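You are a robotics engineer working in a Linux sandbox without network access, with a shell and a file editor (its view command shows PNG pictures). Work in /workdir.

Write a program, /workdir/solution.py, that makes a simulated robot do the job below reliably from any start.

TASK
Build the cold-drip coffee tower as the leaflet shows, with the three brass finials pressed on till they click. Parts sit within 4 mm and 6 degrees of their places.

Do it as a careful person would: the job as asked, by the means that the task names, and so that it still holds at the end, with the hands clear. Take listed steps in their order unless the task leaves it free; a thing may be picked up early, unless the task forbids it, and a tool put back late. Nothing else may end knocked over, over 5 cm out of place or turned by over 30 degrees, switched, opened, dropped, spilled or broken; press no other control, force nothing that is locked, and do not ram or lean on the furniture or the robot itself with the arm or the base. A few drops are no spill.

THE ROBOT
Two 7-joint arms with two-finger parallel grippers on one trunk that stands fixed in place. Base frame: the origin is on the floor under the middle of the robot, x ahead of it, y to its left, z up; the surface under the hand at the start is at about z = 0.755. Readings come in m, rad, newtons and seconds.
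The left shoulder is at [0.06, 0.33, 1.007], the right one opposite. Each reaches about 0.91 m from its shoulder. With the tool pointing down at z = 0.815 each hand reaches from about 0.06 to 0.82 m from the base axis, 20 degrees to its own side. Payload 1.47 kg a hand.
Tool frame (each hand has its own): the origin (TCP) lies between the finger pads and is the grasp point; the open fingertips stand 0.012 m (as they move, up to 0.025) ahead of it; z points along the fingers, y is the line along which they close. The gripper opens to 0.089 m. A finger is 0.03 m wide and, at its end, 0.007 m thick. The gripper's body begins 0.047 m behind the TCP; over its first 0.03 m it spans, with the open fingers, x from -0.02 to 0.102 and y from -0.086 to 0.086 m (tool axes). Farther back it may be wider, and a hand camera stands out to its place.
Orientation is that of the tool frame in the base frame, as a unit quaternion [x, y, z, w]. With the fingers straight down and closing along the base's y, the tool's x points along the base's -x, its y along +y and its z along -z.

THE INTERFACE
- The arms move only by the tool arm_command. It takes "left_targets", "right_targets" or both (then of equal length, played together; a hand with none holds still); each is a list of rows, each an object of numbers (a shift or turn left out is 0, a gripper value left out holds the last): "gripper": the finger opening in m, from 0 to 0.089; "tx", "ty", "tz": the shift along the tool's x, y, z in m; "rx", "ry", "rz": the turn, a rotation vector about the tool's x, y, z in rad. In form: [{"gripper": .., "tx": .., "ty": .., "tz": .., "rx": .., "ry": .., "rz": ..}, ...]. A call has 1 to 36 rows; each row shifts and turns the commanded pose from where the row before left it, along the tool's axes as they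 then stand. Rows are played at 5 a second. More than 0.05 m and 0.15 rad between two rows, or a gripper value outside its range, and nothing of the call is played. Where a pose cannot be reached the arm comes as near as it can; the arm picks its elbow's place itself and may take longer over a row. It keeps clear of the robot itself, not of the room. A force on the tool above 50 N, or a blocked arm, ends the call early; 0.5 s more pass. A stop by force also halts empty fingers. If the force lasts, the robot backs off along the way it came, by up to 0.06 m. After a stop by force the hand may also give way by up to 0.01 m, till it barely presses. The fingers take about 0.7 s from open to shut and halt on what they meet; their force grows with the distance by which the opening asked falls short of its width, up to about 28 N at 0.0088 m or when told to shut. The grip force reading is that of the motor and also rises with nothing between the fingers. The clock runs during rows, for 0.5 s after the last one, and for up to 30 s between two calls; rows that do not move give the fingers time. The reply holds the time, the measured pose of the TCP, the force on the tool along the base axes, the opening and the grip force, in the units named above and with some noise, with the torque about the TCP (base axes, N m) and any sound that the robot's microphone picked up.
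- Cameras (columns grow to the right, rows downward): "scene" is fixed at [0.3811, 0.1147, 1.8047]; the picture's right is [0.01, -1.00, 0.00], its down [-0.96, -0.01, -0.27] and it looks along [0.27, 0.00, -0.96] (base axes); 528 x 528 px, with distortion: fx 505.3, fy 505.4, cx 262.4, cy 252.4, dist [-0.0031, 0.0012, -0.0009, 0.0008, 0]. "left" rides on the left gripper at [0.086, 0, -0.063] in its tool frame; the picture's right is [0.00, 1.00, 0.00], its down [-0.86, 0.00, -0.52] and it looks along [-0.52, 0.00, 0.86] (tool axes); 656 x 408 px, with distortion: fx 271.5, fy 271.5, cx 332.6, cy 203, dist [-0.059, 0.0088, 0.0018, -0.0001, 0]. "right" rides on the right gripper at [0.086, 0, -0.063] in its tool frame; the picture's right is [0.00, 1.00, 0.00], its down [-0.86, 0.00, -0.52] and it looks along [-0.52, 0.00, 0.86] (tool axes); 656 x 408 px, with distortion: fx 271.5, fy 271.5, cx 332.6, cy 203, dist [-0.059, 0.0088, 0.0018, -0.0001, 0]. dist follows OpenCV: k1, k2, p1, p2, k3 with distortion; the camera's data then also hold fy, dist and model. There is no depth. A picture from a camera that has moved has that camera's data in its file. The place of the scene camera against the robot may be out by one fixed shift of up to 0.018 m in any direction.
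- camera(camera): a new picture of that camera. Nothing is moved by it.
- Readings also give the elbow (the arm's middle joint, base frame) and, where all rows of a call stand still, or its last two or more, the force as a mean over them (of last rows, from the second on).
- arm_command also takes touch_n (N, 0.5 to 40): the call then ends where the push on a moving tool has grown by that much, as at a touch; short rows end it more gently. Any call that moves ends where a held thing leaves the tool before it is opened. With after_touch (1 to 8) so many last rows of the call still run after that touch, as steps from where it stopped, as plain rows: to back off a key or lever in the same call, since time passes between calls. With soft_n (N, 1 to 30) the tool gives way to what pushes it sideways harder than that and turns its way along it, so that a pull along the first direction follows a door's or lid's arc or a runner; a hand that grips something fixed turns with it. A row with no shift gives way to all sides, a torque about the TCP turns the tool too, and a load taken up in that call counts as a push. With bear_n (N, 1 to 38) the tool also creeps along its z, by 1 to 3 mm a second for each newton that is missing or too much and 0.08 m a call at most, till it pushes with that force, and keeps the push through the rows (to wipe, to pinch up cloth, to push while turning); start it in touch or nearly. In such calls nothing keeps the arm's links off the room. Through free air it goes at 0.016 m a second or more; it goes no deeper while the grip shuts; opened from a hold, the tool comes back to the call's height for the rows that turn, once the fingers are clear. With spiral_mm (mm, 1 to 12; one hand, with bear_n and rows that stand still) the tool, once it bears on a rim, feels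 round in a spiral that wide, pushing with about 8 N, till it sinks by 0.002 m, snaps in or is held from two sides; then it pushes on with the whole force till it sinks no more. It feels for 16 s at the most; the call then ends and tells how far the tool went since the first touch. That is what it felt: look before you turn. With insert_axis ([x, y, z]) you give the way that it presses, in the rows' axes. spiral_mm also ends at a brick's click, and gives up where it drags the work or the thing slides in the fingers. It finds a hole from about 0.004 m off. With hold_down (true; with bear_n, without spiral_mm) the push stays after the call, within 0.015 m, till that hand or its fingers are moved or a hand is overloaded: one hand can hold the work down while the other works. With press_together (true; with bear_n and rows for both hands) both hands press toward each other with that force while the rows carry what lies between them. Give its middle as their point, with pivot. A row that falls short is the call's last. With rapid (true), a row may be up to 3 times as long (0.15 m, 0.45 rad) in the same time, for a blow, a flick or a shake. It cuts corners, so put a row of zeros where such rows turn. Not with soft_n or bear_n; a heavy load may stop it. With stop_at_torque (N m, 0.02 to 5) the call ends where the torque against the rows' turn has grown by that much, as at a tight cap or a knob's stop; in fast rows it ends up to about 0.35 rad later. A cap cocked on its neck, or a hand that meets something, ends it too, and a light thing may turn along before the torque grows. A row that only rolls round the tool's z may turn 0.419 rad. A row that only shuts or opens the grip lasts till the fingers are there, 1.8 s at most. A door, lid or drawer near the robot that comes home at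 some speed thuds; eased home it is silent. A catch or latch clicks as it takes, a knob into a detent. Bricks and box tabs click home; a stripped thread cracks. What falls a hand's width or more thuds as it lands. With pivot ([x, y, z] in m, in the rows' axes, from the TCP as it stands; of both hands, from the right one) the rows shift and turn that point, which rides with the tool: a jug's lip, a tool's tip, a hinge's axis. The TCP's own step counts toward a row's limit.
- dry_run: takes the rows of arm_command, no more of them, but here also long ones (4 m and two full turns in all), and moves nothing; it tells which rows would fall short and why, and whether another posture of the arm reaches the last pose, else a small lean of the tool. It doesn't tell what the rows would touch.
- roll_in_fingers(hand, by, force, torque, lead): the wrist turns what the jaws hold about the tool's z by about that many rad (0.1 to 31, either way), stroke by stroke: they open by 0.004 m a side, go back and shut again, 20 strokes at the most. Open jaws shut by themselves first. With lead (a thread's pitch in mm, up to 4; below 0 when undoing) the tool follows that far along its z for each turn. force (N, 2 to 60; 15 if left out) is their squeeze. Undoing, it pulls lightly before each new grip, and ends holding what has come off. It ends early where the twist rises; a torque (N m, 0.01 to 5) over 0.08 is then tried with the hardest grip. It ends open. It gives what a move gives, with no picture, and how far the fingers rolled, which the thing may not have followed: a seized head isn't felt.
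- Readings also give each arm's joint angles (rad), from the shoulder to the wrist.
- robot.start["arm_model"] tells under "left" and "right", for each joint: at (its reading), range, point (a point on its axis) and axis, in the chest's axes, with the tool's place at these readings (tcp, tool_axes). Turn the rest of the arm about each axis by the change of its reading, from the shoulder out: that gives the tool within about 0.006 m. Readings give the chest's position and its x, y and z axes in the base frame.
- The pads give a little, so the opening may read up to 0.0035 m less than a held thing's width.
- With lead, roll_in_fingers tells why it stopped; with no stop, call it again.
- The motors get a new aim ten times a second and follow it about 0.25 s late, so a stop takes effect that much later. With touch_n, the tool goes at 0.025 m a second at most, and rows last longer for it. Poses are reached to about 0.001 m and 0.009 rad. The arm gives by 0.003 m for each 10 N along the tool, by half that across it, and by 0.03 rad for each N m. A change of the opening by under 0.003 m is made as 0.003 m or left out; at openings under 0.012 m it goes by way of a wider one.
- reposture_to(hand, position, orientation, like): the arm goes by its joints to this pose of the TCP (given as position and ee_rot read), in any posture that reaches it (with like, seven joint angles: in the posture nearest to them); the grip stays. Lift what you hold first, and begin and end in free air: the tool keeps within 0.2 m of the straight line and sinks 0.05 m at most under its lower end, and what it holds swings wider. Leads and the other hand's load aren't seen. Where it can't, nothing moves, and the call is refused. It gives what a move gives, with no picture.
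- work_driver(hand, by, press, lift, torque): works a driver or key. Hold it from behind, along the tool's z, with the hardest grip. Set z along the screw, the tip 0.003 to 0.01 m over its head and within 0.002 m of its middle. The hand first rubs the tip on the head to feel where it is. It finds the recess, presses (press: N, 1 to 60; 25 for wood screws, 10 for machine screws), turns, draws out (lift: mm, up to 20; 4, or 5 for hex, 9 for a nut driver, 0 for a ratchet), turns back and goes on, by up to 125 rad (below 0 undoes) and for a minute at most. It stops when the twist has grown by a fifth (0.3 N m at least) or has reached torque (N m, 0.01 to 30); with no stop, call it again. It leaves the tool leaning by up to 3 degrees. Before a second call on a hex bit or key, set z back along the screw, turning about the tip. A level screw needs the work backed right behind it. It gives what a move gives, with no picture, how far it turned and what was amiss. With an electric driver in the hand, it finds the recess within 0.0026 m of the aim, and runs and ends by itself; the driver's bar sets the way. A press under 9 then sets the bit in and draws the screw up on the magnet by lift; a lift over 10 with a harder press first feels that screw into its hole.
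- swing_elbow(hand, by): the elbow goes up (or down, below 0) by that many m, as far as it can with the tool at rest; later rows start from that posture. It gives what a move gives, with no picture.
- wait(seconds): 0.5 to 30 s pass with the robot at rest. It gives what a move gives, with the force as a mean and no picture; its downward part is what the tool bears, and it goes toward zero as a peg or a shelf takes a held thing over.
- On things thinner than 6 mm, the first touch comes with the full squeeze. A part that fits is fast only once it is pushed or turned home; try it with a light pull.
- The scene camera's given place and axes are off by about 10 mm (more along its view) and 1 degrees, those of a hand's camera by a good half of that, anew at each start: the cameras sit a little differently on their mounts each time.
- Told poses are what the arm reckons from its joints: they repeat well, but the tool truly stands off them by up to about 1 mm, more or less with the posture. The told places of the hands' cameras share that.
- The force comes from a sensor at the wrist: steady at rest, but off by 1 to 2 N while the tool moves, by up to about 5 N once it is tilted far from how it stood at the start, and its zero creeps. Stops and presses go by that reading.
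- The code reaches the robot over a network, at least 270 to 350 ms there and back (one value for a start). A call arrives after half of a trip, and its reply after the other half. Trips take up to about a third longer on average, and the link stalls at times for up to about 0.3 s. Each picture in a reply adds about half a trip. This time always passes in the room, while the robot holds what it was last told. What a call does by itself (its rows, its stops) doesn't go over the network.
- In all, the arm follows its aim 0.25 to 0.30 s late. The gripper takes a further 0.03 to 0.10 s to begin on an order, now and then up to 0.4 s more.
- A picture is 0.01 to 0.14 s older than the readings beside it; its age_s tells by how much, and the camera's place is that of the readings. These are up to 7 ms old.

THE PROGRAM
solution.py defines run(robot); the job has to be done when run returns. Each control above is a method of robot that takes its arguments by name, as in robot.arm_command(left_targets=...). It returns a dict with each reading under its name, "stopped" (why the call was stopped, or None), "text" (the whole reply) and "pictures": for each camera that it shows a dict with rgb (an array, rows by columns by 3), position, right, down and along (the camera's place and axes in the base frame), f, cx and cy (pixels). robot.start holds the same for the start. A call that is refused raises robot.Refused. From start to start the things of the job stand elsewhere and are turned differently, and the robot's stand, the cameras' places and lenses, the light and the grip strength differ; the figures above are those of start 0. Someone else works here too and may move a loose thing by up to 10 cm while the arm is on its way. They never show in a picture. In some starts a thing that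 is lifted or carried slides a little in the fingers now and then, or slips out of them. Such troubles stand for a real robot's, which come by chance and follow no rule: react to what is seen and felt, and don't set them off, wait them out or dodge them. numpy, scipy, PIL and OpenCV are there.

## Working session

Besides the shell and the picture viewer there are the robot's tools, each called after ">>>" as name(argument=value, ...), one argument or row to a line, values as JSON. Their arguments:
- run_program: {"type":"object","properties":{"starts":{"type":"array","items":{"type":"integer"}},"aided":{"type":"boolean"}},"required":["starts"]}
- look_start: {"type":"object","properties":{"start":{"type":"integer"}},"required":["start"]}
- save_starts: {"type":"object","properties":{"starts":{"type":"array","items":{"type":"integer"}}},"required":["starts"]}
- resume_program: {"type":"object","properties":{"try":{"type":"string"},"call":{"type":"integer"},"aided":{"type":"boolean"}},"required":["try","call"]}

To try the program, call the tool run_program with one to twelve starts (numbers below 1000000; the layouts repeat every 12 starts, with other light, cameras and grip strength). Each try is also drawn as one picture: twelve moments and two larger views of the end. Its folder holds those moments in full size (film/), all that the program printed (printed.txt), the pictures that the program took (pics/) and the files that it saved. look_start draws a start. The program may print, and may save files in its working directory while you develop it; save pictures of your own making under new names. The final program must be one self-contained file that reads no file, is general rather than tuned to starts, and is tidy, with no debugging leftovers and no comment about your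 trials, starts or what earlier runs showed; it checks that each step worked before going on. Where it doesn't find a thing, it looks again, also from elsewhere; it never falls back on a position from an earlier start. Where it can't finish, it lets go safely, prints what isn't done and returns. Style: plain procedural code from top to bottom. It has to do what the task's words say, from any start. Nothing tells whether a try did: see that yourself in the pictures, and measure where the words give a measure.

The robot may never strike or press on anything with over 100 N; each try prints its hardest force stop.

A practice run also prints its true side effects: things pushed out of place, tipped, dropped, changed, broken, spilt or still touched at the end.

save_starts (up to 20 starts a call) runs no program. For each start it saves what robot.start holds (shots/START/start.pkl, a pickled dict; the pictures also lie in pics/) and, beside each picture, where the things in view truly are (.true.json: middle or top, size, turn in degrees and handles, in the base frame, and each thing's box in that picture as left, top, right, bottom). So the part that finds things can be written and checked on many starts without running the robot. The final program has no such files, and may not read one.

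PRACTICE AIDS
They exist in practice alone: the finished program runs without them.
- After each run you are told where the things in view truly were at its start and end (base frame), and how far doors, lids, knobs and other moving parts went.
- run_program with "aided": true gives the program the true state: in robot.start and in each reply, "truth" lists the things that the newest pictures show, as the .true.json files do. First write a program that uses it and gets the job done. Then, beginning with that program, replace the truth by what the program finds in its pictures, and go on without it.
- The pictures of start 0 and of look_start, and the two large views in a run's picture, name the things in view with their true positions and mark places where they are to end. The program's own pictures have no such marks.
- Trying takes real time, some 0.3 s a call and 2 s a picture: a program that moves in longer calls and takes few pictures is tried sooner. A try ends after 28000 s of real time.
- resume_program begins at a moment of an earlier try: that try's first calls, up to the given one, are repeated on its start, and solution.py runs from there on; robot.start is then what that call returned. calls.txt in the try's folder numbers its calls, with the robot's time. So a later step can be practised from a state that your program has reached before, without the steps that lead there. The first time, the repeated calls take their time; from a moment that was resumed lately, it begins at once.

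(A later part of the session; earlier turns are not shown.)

View /workdir/v/c.png

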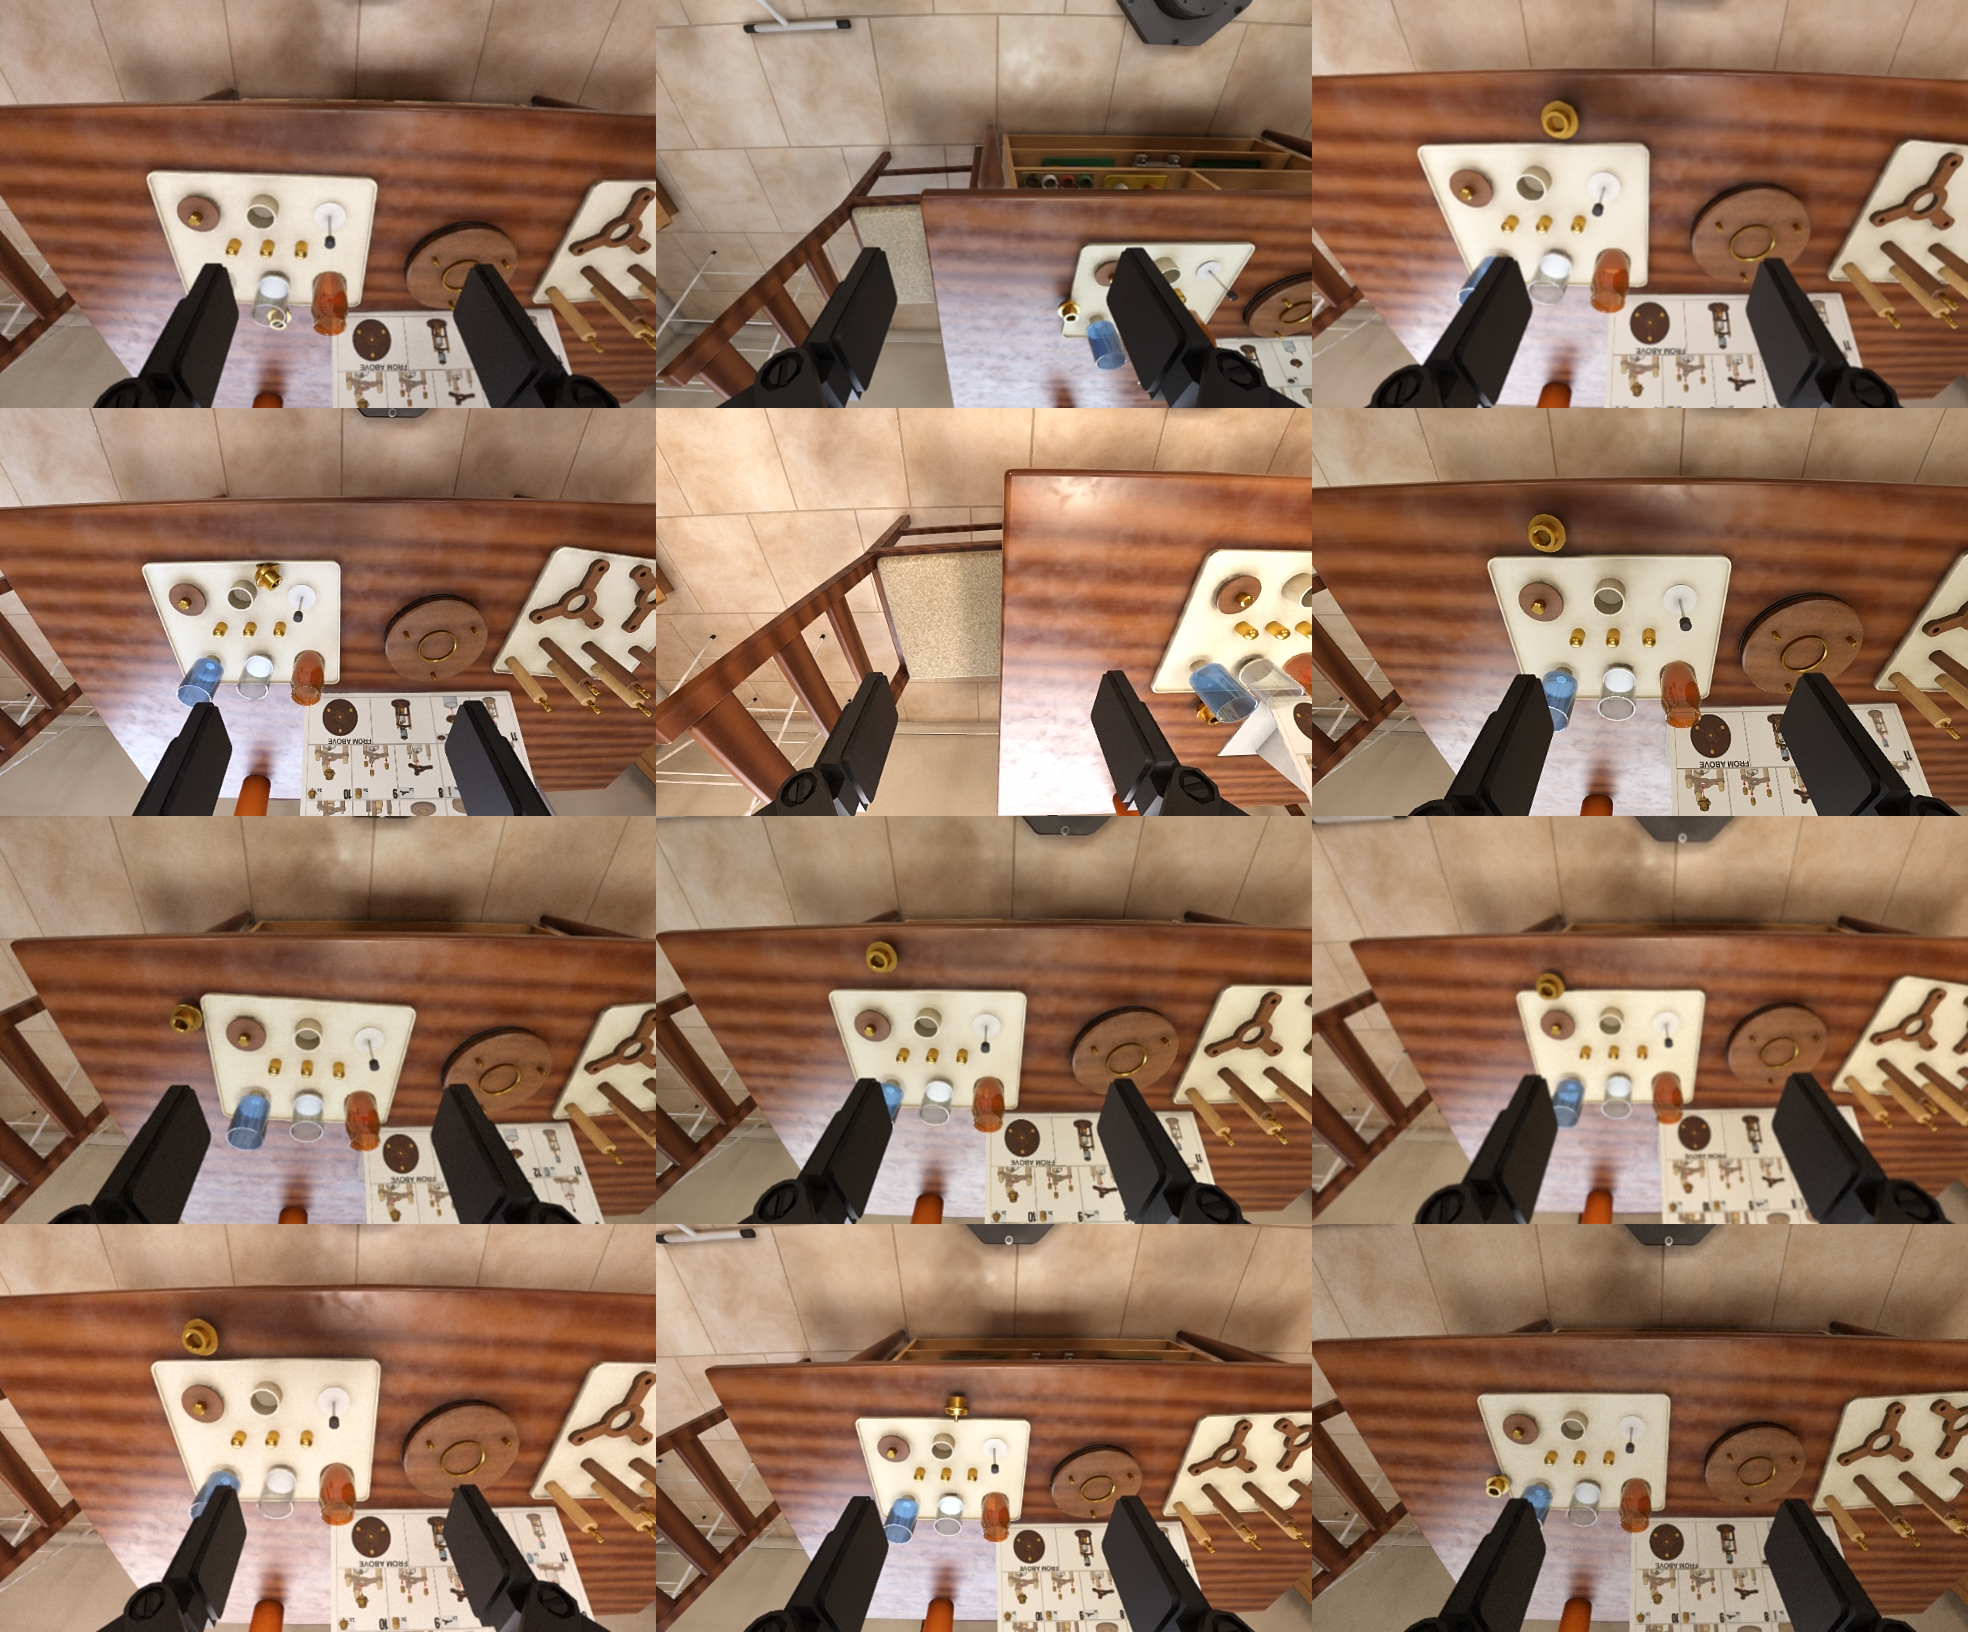

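```bash
cd /workdir; python3 -c "
import json,pickle
for i in range(12):
    for c in ['right','scene']:
        for t in json.load(open(f'shots/{i}/pics/000_{c}.true.json'))['things']:
            if 'nozzle' in t['name']: print(i,c,t)
"
mkdir -p dev; cat > dev/lib0.py <<'EOF'
import math, pickle, time
import numpy as np
import cv2
from scipy.spatial.transform import Rotation as Rot

S = {}
DOWN = np.array([[-1.,0,0],[0,1,0],[0,0,-1]])
def rz(a):
    c,s=math.cos(a),math.sin(a); return np.array([[c,-s,0],[s,c,0],[0,0,1.]])
def ry(a):
    c,s=math.cos(a),math.sin(a); return np.array([[c,0,s],[0,1,0],[-s,0,c]])
def rx(a):
    c,s=math.cos(a),math.sin(a); return np.array([[1,0,0],[0,c,-s],[0,s,c]])
def ori(yaw=0., pitch=0.):
    # pitch>0: fingers point forward
    return rz(yaw)@ry(-pitch)@DOWN
def pose(h):
    r=S['r']; return np.array(r[h+'_position']), Rot.from_quat(r[h+'_ee_rot']).as_matrix()
def rows_to(p0,R0,p1,R1,step=0.045,astep=0.14,grip=None,nmin=1):
    rv=Rot.from_matrix(R0.T@R1).as_rotvec()
    n=max(nmin,int(math.ceil(np.linalg.norm(p1-p0)/step)),int(math.ceil(np.linalg.norm(rv)/astep)))
    rows=[];R=R0
    for i in range(n):
        t=R.T@(p1-p0)/n
        row=dict(tx=float(t[0]),ty=float(t[1]),tz=float(t[2]),rx=float(rv[0]/n),ry=float(rv[1]/n),rz=float(rv[2]/n))
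        if grip is not None: row['gripper']=float(grip)
        rows.append(row); R=R@Rot.from_rotvec(rv/n).as_matrix()
    return rows
def cmd(h,rows,**kw):
    r=S['robot'].arm_command(**{h+'_targets':rows},**kw); S['r']=r; return r
def move(h,p,R=None,grip=None,step=0.045,still=1,**kw):
    p0,R0=pose(h); p=np.array(p,float)
    if R is None: R=R0
    rows=rows_to(p0,R0,p,R,step=step,grip=grip)+[dict(tx=0.)]*still
    while rows:
        r=cmd(h,rows[:36],**kw); rows=rows[36:]
        if r['stopped']: break
    p1,R1=pose(h)
    print('move',h,np.round(p,4),'err',np.round((p1-p)*1000,1),np.round(Rot.from_matrix(R1@R.T).as_rotvec(),4),'t',r['time'],'F',r[h+'_contact_force'],'w',r[h+'_width'],r['stopped'],list(r['pictures']))
    return r
PICS=[]
def snap(c,tag=''):
    r=S['robot'].camera(camera=c); 
    if c+'_position' in r: S['r']=r
    pic=r['pictures'][c]
    PICS.append(dict(tag=tag,cam=c,pic=pic,read={k:v for k,v in S['r'].items() if k not in('pictures','text')}))
    return pic
def truth(name,r=None):
    r=r or S['robot'].start
    t=r['truth']
    if isinstance(t,dict): t=t['things']
    return [x for x in t if x['name']==name]
def dump():
    pickle.dump(PICS,open('pics.pkl','wb'))
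def cam_pose(target,dist,yaw,pitch):
    R=ori(yaw,pitch)
    along=R@np.array([-0.517,0,0.856])
    c=np.array(target)-dist*along
    return c-R@np.array([0.086,0,-0.063]),R
EOF
cat > dev/e1.py <<'EOF'
def run(robot):
    S['robot']=robot; S['r']=robot.start
    print(type(robot.start['truth']), robot.start['truth'])
    b=np.array(truth('tower base')[0]['centre'])
    r=move('left',[0.42,0.45,1.05],ori())
    print(r['text']); print(r.keys())
    # leaflet
    move('right',[b[0]-0.02,b[1]-0.08,1.02],ori(0,0.4)); snap('right','leaf1')
    r=robot.camera(camera='scene'); print(r['text'], r.keys())
    move('right',[b[0]+0.06,b[1]-0.1,0.98],ori(0,0.4)); snap('right','leaf2')
    move('right',[b[0]+0.06,b[1]+0.08,0.98],ori(0,0.4)); snap('right','leaf3')
    move('right',[b[0]-0.02,b[1],0.86],ori(0,0.0)); snap('right','base1')
    move('right',[b[0]-0.1,b[1],0.83],ori(0,0.4)); snap('right','base2')
    n=np.array(truth('drip nozzle')[0]['centre'])
    move('right',[n[0],n[1],0.95],ori(0,0.))
    move('right',[n[0]-0.0,n[1],0.84],ori(0,0.)); snap('right','noz1')
    move('right',[n[0]-0.05,n[1],0.81],ori(0,0.6)); snap('right','noz2')
    move('right',[n[0]-0.05,n[1],0.9],ori(0,0.))
    f=np.array(truth('ceramic filter')[0]['centre'])
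    move('right',[f[0]-0.02,f[1]-0.09,0.88],ori(0,0.)); snap('right','tray1')
    move('right',[f[0]+0.08,f[1]-0.09,0.89],ori(0,0.)); snap('right','tray2')
    move('right',[f[0]+0.03,f[1]-0.09,0.87],ori(0,0.6)); snap('right','tray3')
    move('right',[0.42,-0.3,1.05],ori())
    d=sorted([t['centre'] for t in truth('dark post')],key=lambda c:c[1])
    move('left',[d[0][0]-0.08,d[0][1]+0.03,0.86],ori()); snap('left','br1')
    move('left',[d[0][0]-0.06,d[0][1],0.87],ori(0,0.7)); snap('left','post1')
    move('left',[d[0][0]-0.06,d[0][1],0.95],ori(0,0.0))
    move('left',[d[0][0],d[0][1],0.93],ori(0,0.0)); snap('left','post2')
    dump()
EOF
cat dev/lib0.py dev/e1.py > solution.py
```

```text
0 right {'name': 'drip nozzle', 'centre': [0.779, -0.202, 0.775], 'size': [0.042, 0.041, 0.041], 'yaw': -89.0, 'tilt': 0, 'foot_top_z': [0.755, 0.796], 'box': [267, 305, 291, 329]}
0 scene {'name': 'drip nozzle', 'centre': [0.779, -0.202, 0.775], 'size': [0.042, 0.041, 0.041], 'yaw': -89.0, 'tilt': 0, 'foot_top_z': [0.755, 0.796], 'box': [381, 203, 401, 222]}
1 right {'name': 'drip nozzle', 'centre': [0.657, -0.498, 0.775], 'size': [0.042, 0.041, 0.041], 'yaw': -119.0, 'tilt': 0, 'foot_top_z': [0.755, 0.796], 'box': [401, 299, 425, 323]}
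1 scene {'name': 'drip nozzle', 'centre': [0.657, -0.498, 0.775], 'size': [0.042, 0.041, 0.041], 'yaw': -119.0, 'tilt': 0, 'foot_top_z': [0.755, 0.796], 'box': [430, 406, 456, 430]}
2 right {'name': 'drip nozzle', 'centre': [0.432, -0.247, 0.775], 'size': [0.042, 0.041, 0.041], 'yaw': 96.0, 'tilt': 0, 'foot_top_z': [0.755, 0.796], 'box': [229, 101, 266, 139]}
2 scene {'name': 'drip nozzle', 'centre': [0.432, -0.247, 0.775], 'size': [0.042, 0.041, 0.041], 'yaw': 96.0, 'tilt': 0, 'foot_top_z': [0.755, 0.796], 'box': [306, 363, 326, 378]}
3 right {'name': 'drip nozzle', 'centre': [0.48, -0.302, 0.778], 'size': [0.042, 0.041, 0.041], 'yaw': -70.0, 'tilt': 63, 'foot_top_z': [0.742, 0.813], 'box': [254, 154, 283, 183]}
3 scene {'name': 'drip nozzle', 'centre': [0.48, -0.302, 0.778], 'size': [0.042, 0.041, 0.041], 'yaw': -70.0, 'tilt': 63, 'foot_top_z': [0.742, 0.813], 'box': [331, 370, 352, 389]}
4 right {'name': 'drip nozzle', 'centre': [0.752, -0.282, 0.775], 'size': [0.042, 0.041, 0.041], 'yaw': -50.0, 'tilt': 0, 'foot_top_z': [0.755, 0.796], 'box': [540, 292, 569, 317]}
4 scene {'name': 'drip nozzle', 'centre': [0.752, -0.282, 0.775], 'size': [0.042, 0.041, 0.041], 'yaw': -50.0, 'tilt': 0, 'foot_top_z': [0.755, 0.796], 'box': [418, 284, 438, 302]}
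5 right {'name': 'drip nozzle', 'centre': [0.433, -0.358, 0.775], 'size': [0.042, 0.041, 0.041], 'yaw': 149.0, 'tilt': 0, 'foot_top_z': [0.755, 0.796], 'box': [215, 106, 255, 144]}
5 scene {'name': 'drip nozzle', 'centre': [0.433, -0.358, 0.775], 'size': [0.042, 0.041, 0.041], 'yaw': 149.0, 'tilt': 0, 'foot_top_z': [0.755, 0.796], 'box': [331, 128, 349, 145]}
6 right {'name': 'drip nozzle', 'centre': [0.534, -0.368, 0.775], 'size': [0.042, 0.041, 0.041], 'yaw': -80.0, 'tilt': 0, 'foot_top_z': [0.755, 0.796], 'box': [170, 188, 202, 217]}
6 scene {'name': 'drip nozzle', 'centre': [0.534, -0.368, 0.775], 'size': [0.042, 0.041, 0.041], 'yaw': -80.0, 'tilt': 0, 'foot_top_z': [0.755, 0.796], 'box': [347, 138, 360, 153]}
7 right {'name': 'drip nozzle', 'centre': [0.417, -0.395, 0.775], 'size': [0.042, 0.041, 0.041], 'yaw': -124.0, 'tilt': 0, 'foot_top_z': [0.755, 0.796], 'box': [210, 125, 242, 157]}
7 scene {'name': 'drip nozzle', 'centre': [0.417, -0.395, 0.775], 'size': [0.042, 0.041, 0.041], 'yaw': -124.0, 'tilt': 0, 'foot_top_z': [0.755, 0.796], 'box': [334, 148, 351, 158]}
8 right {'name': 'drip nozzle', 'centre': [0.451, -0.282, 0.775], 'size': [0.042, 0.041, 0.041], 'yaw': 38.0, 'tilt': 0, 'foot_top_z': [0.755, 0.796], 'box': [224, 157, 252, 184]}
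8 scene {'name': 'drip nozzle', 'centre': [0.451, -0.282, 0.775], 'size': [0.042, 0.041, 0.041], 'yaw': 38.0, 'tilt': 0, 'foot_top_z': [0.755, 0.796], 'box': [383, 411, 392, 427]}
9 right {'name': 'drip nozzle', 'centre': [0.433, -0.262, 0.775], 'size': [0.042, 0.041, 0.041], 'yaw': 18.0, 'tilt': 0, 'foot_top_z': [0.755, 0.796], 'box': [181, 95, 219, 132]}
9 scene {'name': 'drip nozzle', 'centre': [0.433, -0.262, 0.775], 'size': [0.042, 0.041, 0.041], 'yaw': 18.0, 'tilt': 0, 'foot_top_z': [0.755, 0.796], 'box': [316, 164, 331, 179]}
10 right {'name': 'drip nozzle', 'centre': [0.499, -0.127, 0.775], 'size': [0.042, 0.041, 0.041], 'yaw': -155.0, 'tilt': 114, 'foot_top_z': [0.744, 0.806], 'box': [287, 172, 314, 198]}
10 scene {'name': 'drip nozzle', 'centre': [0.499, -0.127, 0.775], 'size': [0.042, 0.041, 0.041], 'yaw': -155.0, 'tilt': 114, 'foot_top_z': [0.744, 0.806], 'box': [316, 401, 337, 424]}
11 right {'name': 'drip nozzle', 'centre': [0.638, -0.351, 0.775], 'size': [0.042, 0.041, 0.041], 'yaw': 52.0, 'tilt': 0, 'foot_top_z': [0.755, 0.796], 'box': [174, 250, 198, 274]}
11 scene {'name': 'drip nozzle', 'centre': [0.638, -0.351, 0.775], 'size': [0.042, 0.041, 0.041], 'yaw': 52.0, 'tilt': 0, 'foot_top_z': [0.755, 0.796], 'box': [414, 298, 433, 317]}
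```

>>> run_program(
  starts=[2],
  aided=true,
)

```text
start 2: the program ran to its end; ended at 43 s after 32 calls; force stops 0; side effects: none; picture: runs/003_start2/film.png
truly, at the start (base frame, m): tower base middle [0.606, 0.007, 0.775], turned -91.0 degrees; dark post middle [0.641, 0.439, 0.822], turned -93.0 degrees; pale post middle [0.687, 0.384, 0.818], turned -93.0 degrees; dark post middle [0.635, 0.334, 0.822], turned -93.0 degrees; pale post middle [0.681, 0.287, 0.818], turned -93.0 degrees; dark post middle [0.629, 0.244, 0.822], turned -93.0 degrees; pale post middle [0.676, 0.197, 0.818], turned -93.0 degrees; tower bracket middle [0.536, 0.391, 0.765], turned -93.0 degrees; tower bracket middle [0.553, 0.272, 0.765], turned -33.0 degrees; amber carafe middle [0.66, -0.2, 0.801], turned -90.0 degrees; coffee chamber middle [0.66, -0.29, 0.794], turned -90.0 degrees; ceramic filter middle [0.525, -0.205, 0.793], turned -90.0 degrees; drip nozzle middle [0.432, -0.247, 0.775], turned 96.0 degrees; water reservoir middle [0.66, -0.38, 0.803], turned -90.0 degrees; reservoir lid middle [0.525, -0.385, 0.773], turned -90.0 degrees; brass finial middle [0.582, -0.245, 0.773], turned -90.0 degrees
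truly, at the end (base frame, m): tower base middle [0.606, 0.007, 0.775], turned -91.0 degrees; dark post middle [0.641, 0.439, 0.822], turned -93.0 degrees; pale post middle [0.687, 0.384, 0.818], turned -93.0 degrees; dark post middle [0.635, 0.334, 0.822], turned -93.0 degrees; pale post middle [0.681, 0.287, 0.818], turned -93.0 degrees; dark post middle [0.629, 0.244, 0.822], turned -93.0 degrees; pale post middle [0.676, 0.197, 0.818], turned -93.0 degrees; tower bracket middle [0.536, 0.391, 0.765], turned -93.0 degrees; tower bracket middle [0.553, 0.272, 0.765], turned -33.0 degrees; amber carafe middle [0.66, -0.2, 0.801], turned -90.0 degrees; coffee chamber middle [0.66, -0.29, 0.794], turned -90.0 degrees; ceramic filter middle [0.525, -0.205, 0.793], turned -90.0 degrees; drip nozzle middle [0.432, -0.247, 0.775], turned 96.0 degrees; water reservoir middle [0.66, -0.38, 0.803], turned -90.0 degrees; reservoir lid middle [0.525, -0.385, 0.773], turned -90.0 degrees; brass finial middle [0.582, -0.245, 0.773], turned -90.0 degrees
e', 'left_position', 'left_ee_rot', 'left_contact_force', 'left_moment', 'left_width', 'left_finger_force', 'left_joint angles', 'left_elbow', 'right_position', 'right_ee_rot', 'right_contact_force', 'right_moment', 'right_width', 'right_finger_force', 'right_joint angles', 'right_elbow', "left joints allow a turn about the tool's z of", 'chest position', 'chest axes', 'truth', 'pictures'])
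move right [ 0.586 -0.073  1.02 ] err [0.5 0.4 0. ] [-0.0004  0.0032  0.002 ] t 3.5 F [0.0, -0.2, -0.3] w 0.0887 None []
taken dict_keys(['stopped', 'text', 'taken', 'truth', 'pictures'])
move right [ 0.666 -0.093  0.98 ] err [ 0.  -0.3 -0.3] [0.002  0.0013 0.0004] t 6.1 F [-0.2, 0.0, -0.4] w 0.0887 None []
move right [0.666 0.087 0.98 ] err [ 0.  -0.   0.1] [ 0.002  -0.0007  0.0004] t 8.5 F [-0.1, -0.3, -0.3] w 0.0887 None []
move right [0.586 0.007 0.86 ] err [ 0.  -0.3 -0.5] [-0.006 -0.006 -0.002] t 10.8 F [0.0, -0.1, -0.4] w 0.0887 None []
move right [0.506 0.007 0.83 ] err [-0.4  0.7  0.6] [0.0055 0.0032 0.0032] t 12.9 F [-0.1, -0.1, -0.3] w 0.0887 None []
move right [ 0.432 -0.247  0.95 ] err [-0.8  0.1  0.5] [ 0.    -0.002 -0.006] t 15.7 F [0.2, -0.1, 0.3] w 0.0887 None []
move right [ 0.432 -0.247  0.84 ] err [0.1 0.6 0.6] [-0.006  0.008  0.004] t 17.5 F [-0.2, -0.2, 0.2] w 0.0887 None []
move right [ 0.382 -0.247  0.81 ] err [ 0.1 -0.3 -0.2] [ 0.0024 -0.0011 -0.0076] t 19.9 F [0.2, -0.2, -0.3] w 0.0887 None []
move right [ 0.382 -0.247  0.9  ] err [-0.8  0.1  0.2] [ 0.002 -0.006  0.006] t 22.5 F [0.0, 0.0, 0.2] w 0.0887 None []
move right [ 0.505 -0.295  0.88 ] err [ 0.2 -0.9 -0.2] [ 0.004  0.    -0.006] t 24.1 F [0.0, -0.3, 0.0] w 0.0887 None []
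move right [ 0.605 -0.295  0.89 ] err [ 0.3  0.9 -0.4] [-0.004  0.006  0.004] t 26.2 F [-0.1, -0.2, 0.1] w 0.0887 None []
move right [ 0.555 -0.295  0.87 ] err [-0.2  0.7 -0.1] [-0.0006 -0.003   0.0019] t 28.8 F [0.0, -0.5, -0.4] w 0.0887 None []
move right [ 0.42 -0.3   1.05] err [-0.7 -0.2  0.1] [0.002 0.    0.   ] t 32.4 F [0.0, 0.2, -0.2] w 0.0887 None []
move left [0.549 0.274 0.86 ] err [ 1.1 -0.4  0.6] [-0.004 -0.002  0.006] t 35.2 F [0.5, -0.1, 0.0] w 0.0887 None []
move left [0.569 0.244 0.87 ] err [-0.4 -0.1  0.6] [ 0.0014 -0.0004 -0.0038] t 37.7 F [0.0, 0.7, -0.1] w 0.0887 None []
move left [0.569 0.244 0.95 ] err [ 0.   0.3 -0.2] [-0.002  0.     0.002] t 40.5 F [0.2, -0.5, -0.1] w 0.0887 None []
move left [0.629 0.244 0.93 ] err [0.2 0.5 0.3] [-0.002  0.     0.002] t 41.9 F [0.1, 0.0, 0.2] w 0.0887 None []
```

```bash
cd /workdir; ls -R runs/003_start2 | head -80; head -c 6000 runs/003_start2/printed.txt | tail -c 3500; cat runs/003_start2/calls.txt | head -20
```

```text
runs/003_start2:
calls.txt
film
film.png
pics
pics.pkl
printed.txt
solution.py

runs/003_start2/film:
00_0s.png
01_4s.png
02_4s.png
03_11s.png
04_17s.png
05_23s.png
06_23s.png
07_29s.png
08_35s.png
09_40s.png
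10_40s.png
11_43s.png

runs/003_start2/pics:
000_left.json
000_left.png
000_right.json
000_right.png
000_scene.json
000_scene.png
003_right.json
003_right.png
004_scene.json
004_scene.png
006_right.json
006_right.png
008_right.json
008_right.png
011_right.json
011_right.png
013_right.json
013_right.png
017_right.json
017_right.png
019_right.json
019_right.png
023_right.json
023_right.png
025_right.json
025_right.png
028_right.json
028_right.png
032_left.json
032_left.png
034_left.json
034_left.png
038_left.json
038_left.png
0.019, 0.026], 'yaw': -90.0, 'tilt': 0, 'foot_top_z': [0.76, 0.786]}]
move left [0.42 0.45 1.05] err [ 0.3 -0.6  0.1] [ 0.002  0.002 -0.004] t 1.7 F [0.2, 0.3, -0.2] w 0.0887 None []
time: 1.7
left_position: [0.4203, 0.4494, 1.0501]
left_ee_rot: [0.002, 1.0, 0.001, -0.001]
left_contact_force: [0.2, 0.3, -0.2]
left_moment: [-0.05, 0.02, -0.01]
left_width: 0.0887
left_finger_force: 0.1
left_joint angles: [-0.763, -0.367, 0.372, 2.14, 0.131, 1.347, 2.695]
left_elbow: [0.03, 0.2751, 1.2981]
right_position: [0.4368, -0.154, 1.0237]
right_ee_rot: [0.001, 1.0, 0.0, 0.0]
right_contact_force: [0.2, -0.2, 0.0]
right_moment: [0.03, 0.03, 0.0]
right_width: 0.0887
right_finger_force: 0.2
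right_joint angles: [1.45, -0.353, -0.883, 2.091, -0.281, 1.292, -2.463]
right_elbow: [0.092, -0.404, 1.293]
left joints allow a turn about the tool's z of: [6.283, -0.349]
chest position: [0.0, -0.0001, 1.007]
chest axes: [[1.0, -0.0001, 0.0], [0.0001, 1.0, 0.0], [0.0, 0.0, 1.0]]
dict_keys(['stopped', 'text', 'time', 'left_position', 'left_ee_rot', 'left_contact_force', 'left_moment', 'left_width', 'left_finger_force', 'left_joint angles', 'left_elbow', 'right_position', 'right_ee_rot', 'right_contact_force', 'right_moment', 'right_width', 'right_finger_force', 'right_joint angles', 'right_elbow', "left joints allow a turn about the tool's z of", 'chest position', 'chest axes', 'truth', 'pictures'])
move right [ 0.586 -0.073  1.02 ] err [0.5 0.4 0. ] [-0.0004  0.0032  0.002 ] t 3.5 F [0.0, -0.2, -0.3] w 0.0887 None []
taken dict_keys(['stopped', 'text', 'taken', 'truth', 'pictures'])
move right [ 0.666 -0.093  0.98 ] err [ 0.  -0.3 -0.3] [0.002  0.0013 0.0004] t 6.1 F [-0.2, 0.0, -0.4] w 0.0887 None []
move right [0.666 0.087 0.98 ] err [ 0.  -0.   0.1] [ 0.002  -0.0007  0.0004] t 8.5 F [-0.1, -0.3, -0.3] w 0.0887 None []
move right [0.586 0.007 0.86 ] err [ 0.  -0.3 -0.5] [-0.006 -0.006 -0.002] t 10.8 F [0.0, -0.1, -0.4] w 0.0887 None []
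move right [0.506 0.007 0.83 ] err [-0.4  0.7  0.6] [0.0055 0.0032 0.0032] t 12.9 F [-0.1, -0.1, -0.3] w 0.0887 None []
move right [ 0.432 -0.247  0.95 ] err [-0.8  0.1  0.5] [ 0.    -0.002 -0.006] t 15.7 F [0.2, -0.1, 0.3] w 0.0887 None []
move right [ 0.432 -0.247  0.84 ] err [0.1 0.6 0.6] [-0.006  0.008  0.004] t 17.5 F [-0.2, -0.2, 0.2] w 0.0887 None []
move right [ 0.382 -0.247  0.81 ] err [ 0.1 -0.3 -0.2] [ 0.0024 -0.0011 -0.0076] t 19.9 F [0.2, -0.2, -0.3] w 0.0887 None []
move right [ 0.382 -0.247  0.9  ] err [-0.8  0.1  0.2] [ 0.002 -0.006  0.006] t 22.5 F [0.0, 0.0, 0.2] w 0.0887 None []
move right [ 0.505 -0.295  0.88 ] err [ 0.2 -0.9 -0.2] [ 0.004  0.    -0.006] t 24.1 F [0.0, -0.3, 0.0] w 0.0887 None []
move right [ 0.605 -0.295  0.89 ] err [ 0.3  0.9 -0.4] [-0.004  0.006  0.004] t 26.2 F [-0.1, -0.2, 0.1] w 0.0887 None []
move right [ 0.555 -0.295  0.87 ] err [-0.2  0.7 -0.1] [-0.0006 -0.003   0.0019] t 28.8 F [0.0, -0.5, -0.4] w 0.0887 None []
move right [ 0.42 -0.3   1.05] err [-0.7 -0.2  0.1] [0.002 0.    0.   ] t 32.4 F [0.0, 0.2, -0.2] w 0.0887 None []
move left [0.549 0.274 0.86 ] err [ 1.1 -0.4  0.6] [-0.004 -0.002  0.006] t 35.2 F [0.5, -0.1, 0.0] w 0.0887 None []
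move left [0.569 0.244 0.87 ] err [-0.4 -0.1  0.6] [ 0.0014 -0.0004 -0.0038] t 37.7 F [0.0, 0.7, -0.1] w 0.0887 None []
move left [0.569 0.244 0.95 ] err [ 0.   0.3 -0.2] [-0.002  0.     0.002] t 40.5 F [0.2, -0.5, -0.1] w 0.0887 None []
move left [0.629 0.244 0.93 ] err [0.2 0.5 0.3] [-0.002  0.     0.002] t 41.9 F [0.1, 0.0, 0.2] w 0.0887 None []
1 1.7 s arm_command
2 3.5 s arm_command
3 3.8 s camera
4 4.3 s camera
5 6.1 s arm_command
6 6.4 s camera
7 8.5 s arm_command
8 8.8 s camera
9 10.8 s arm_command
10 11.1 s camera
11 12.9 s arm_command
12 13.2 s camera
13 15.7 s arm_command
14 17.5 s arm_command
15 17.8 s camera
16 19.9 s arm_command
17 20.3 s camera
18 22.5 s arm_command
19 24.1 s arm_command
20 24.5 s camera
```

View /workdir/runs/003_start2/film.png

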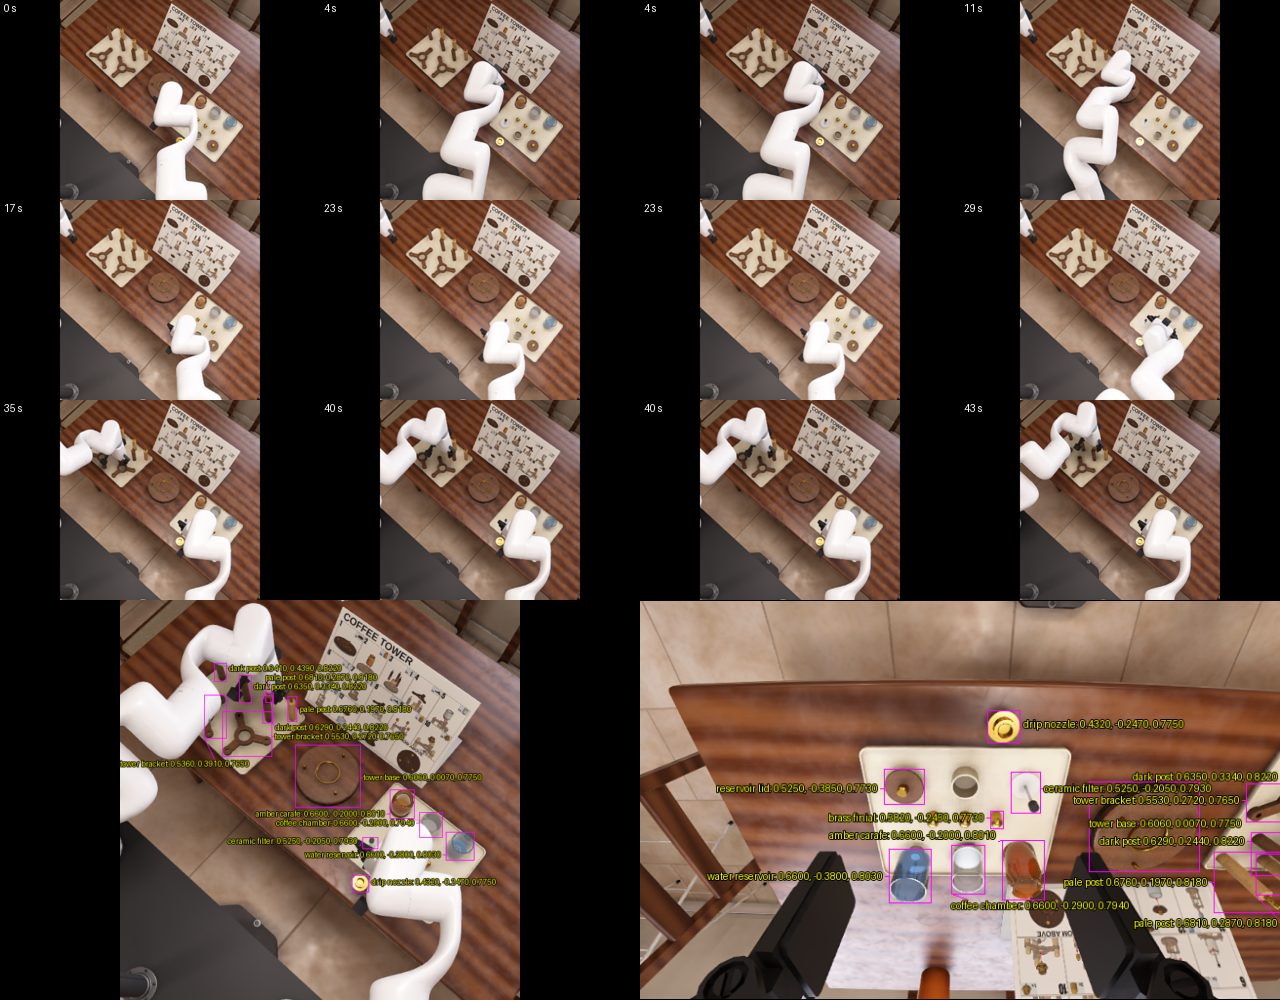

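```bash
cd /workdir; cat > dev/view.py <<'EOF'
import sys,pickle,numpy as np,cv2
def sheet(ims,cols,out,scale=1.0,labels=None):
    ims=[cv2.resize(np.ascontiguousarray(i),None,fx=scale,fy=scale,interpolation=cv2.INTER_CUBIC if scale>=1 else cv2.INTER_AREA) for i in ims]
    h=max(i.shape[0] for i in ims);w=max(i.shape[1] for i in ims)
    rows=(len(ims)+cols-1)//cols
    W=np.zeros((rows*h,cols*w,3),np.uint8)
    for k,i in enumerate(ims):
        if i.ndim==2: i=np.dstack([i]*3)
        i=i.copy()
        if labels: cv2.putText(i,str(labels[k]),(4,16),0,0.5,(0,255,0),1,cv2.LINE_AA)
        W[(k//cols)*h:(k//cols)*h+i.shape[0],(k%cols)*w:(k%cols)*w+i.shape[1]]=i
    cv2.imwrite(out,W[...,::-1])
EOF
python3 -c "
import sys; sys.path.insert(0,'dev')
from view import *
P=pickle.load(open('runs/003_start2/pics.pkl','rb'))
d={p['tag']:p['pic']['rgb'][::-1,::-1] for p in P}
sheet([d['leaf2'],d['leaf3']],1,'v/a.png',2.4)
sheet([d[k] for k in ['base1','base2','noz1','noz2']],2,'v/b.png',1.5)
sheet([d[k] for k in ['tray1','tray2','tray3','br1','post1','post2']],2,'v/c.png',1.5)
"
```

```text
(no output)
```

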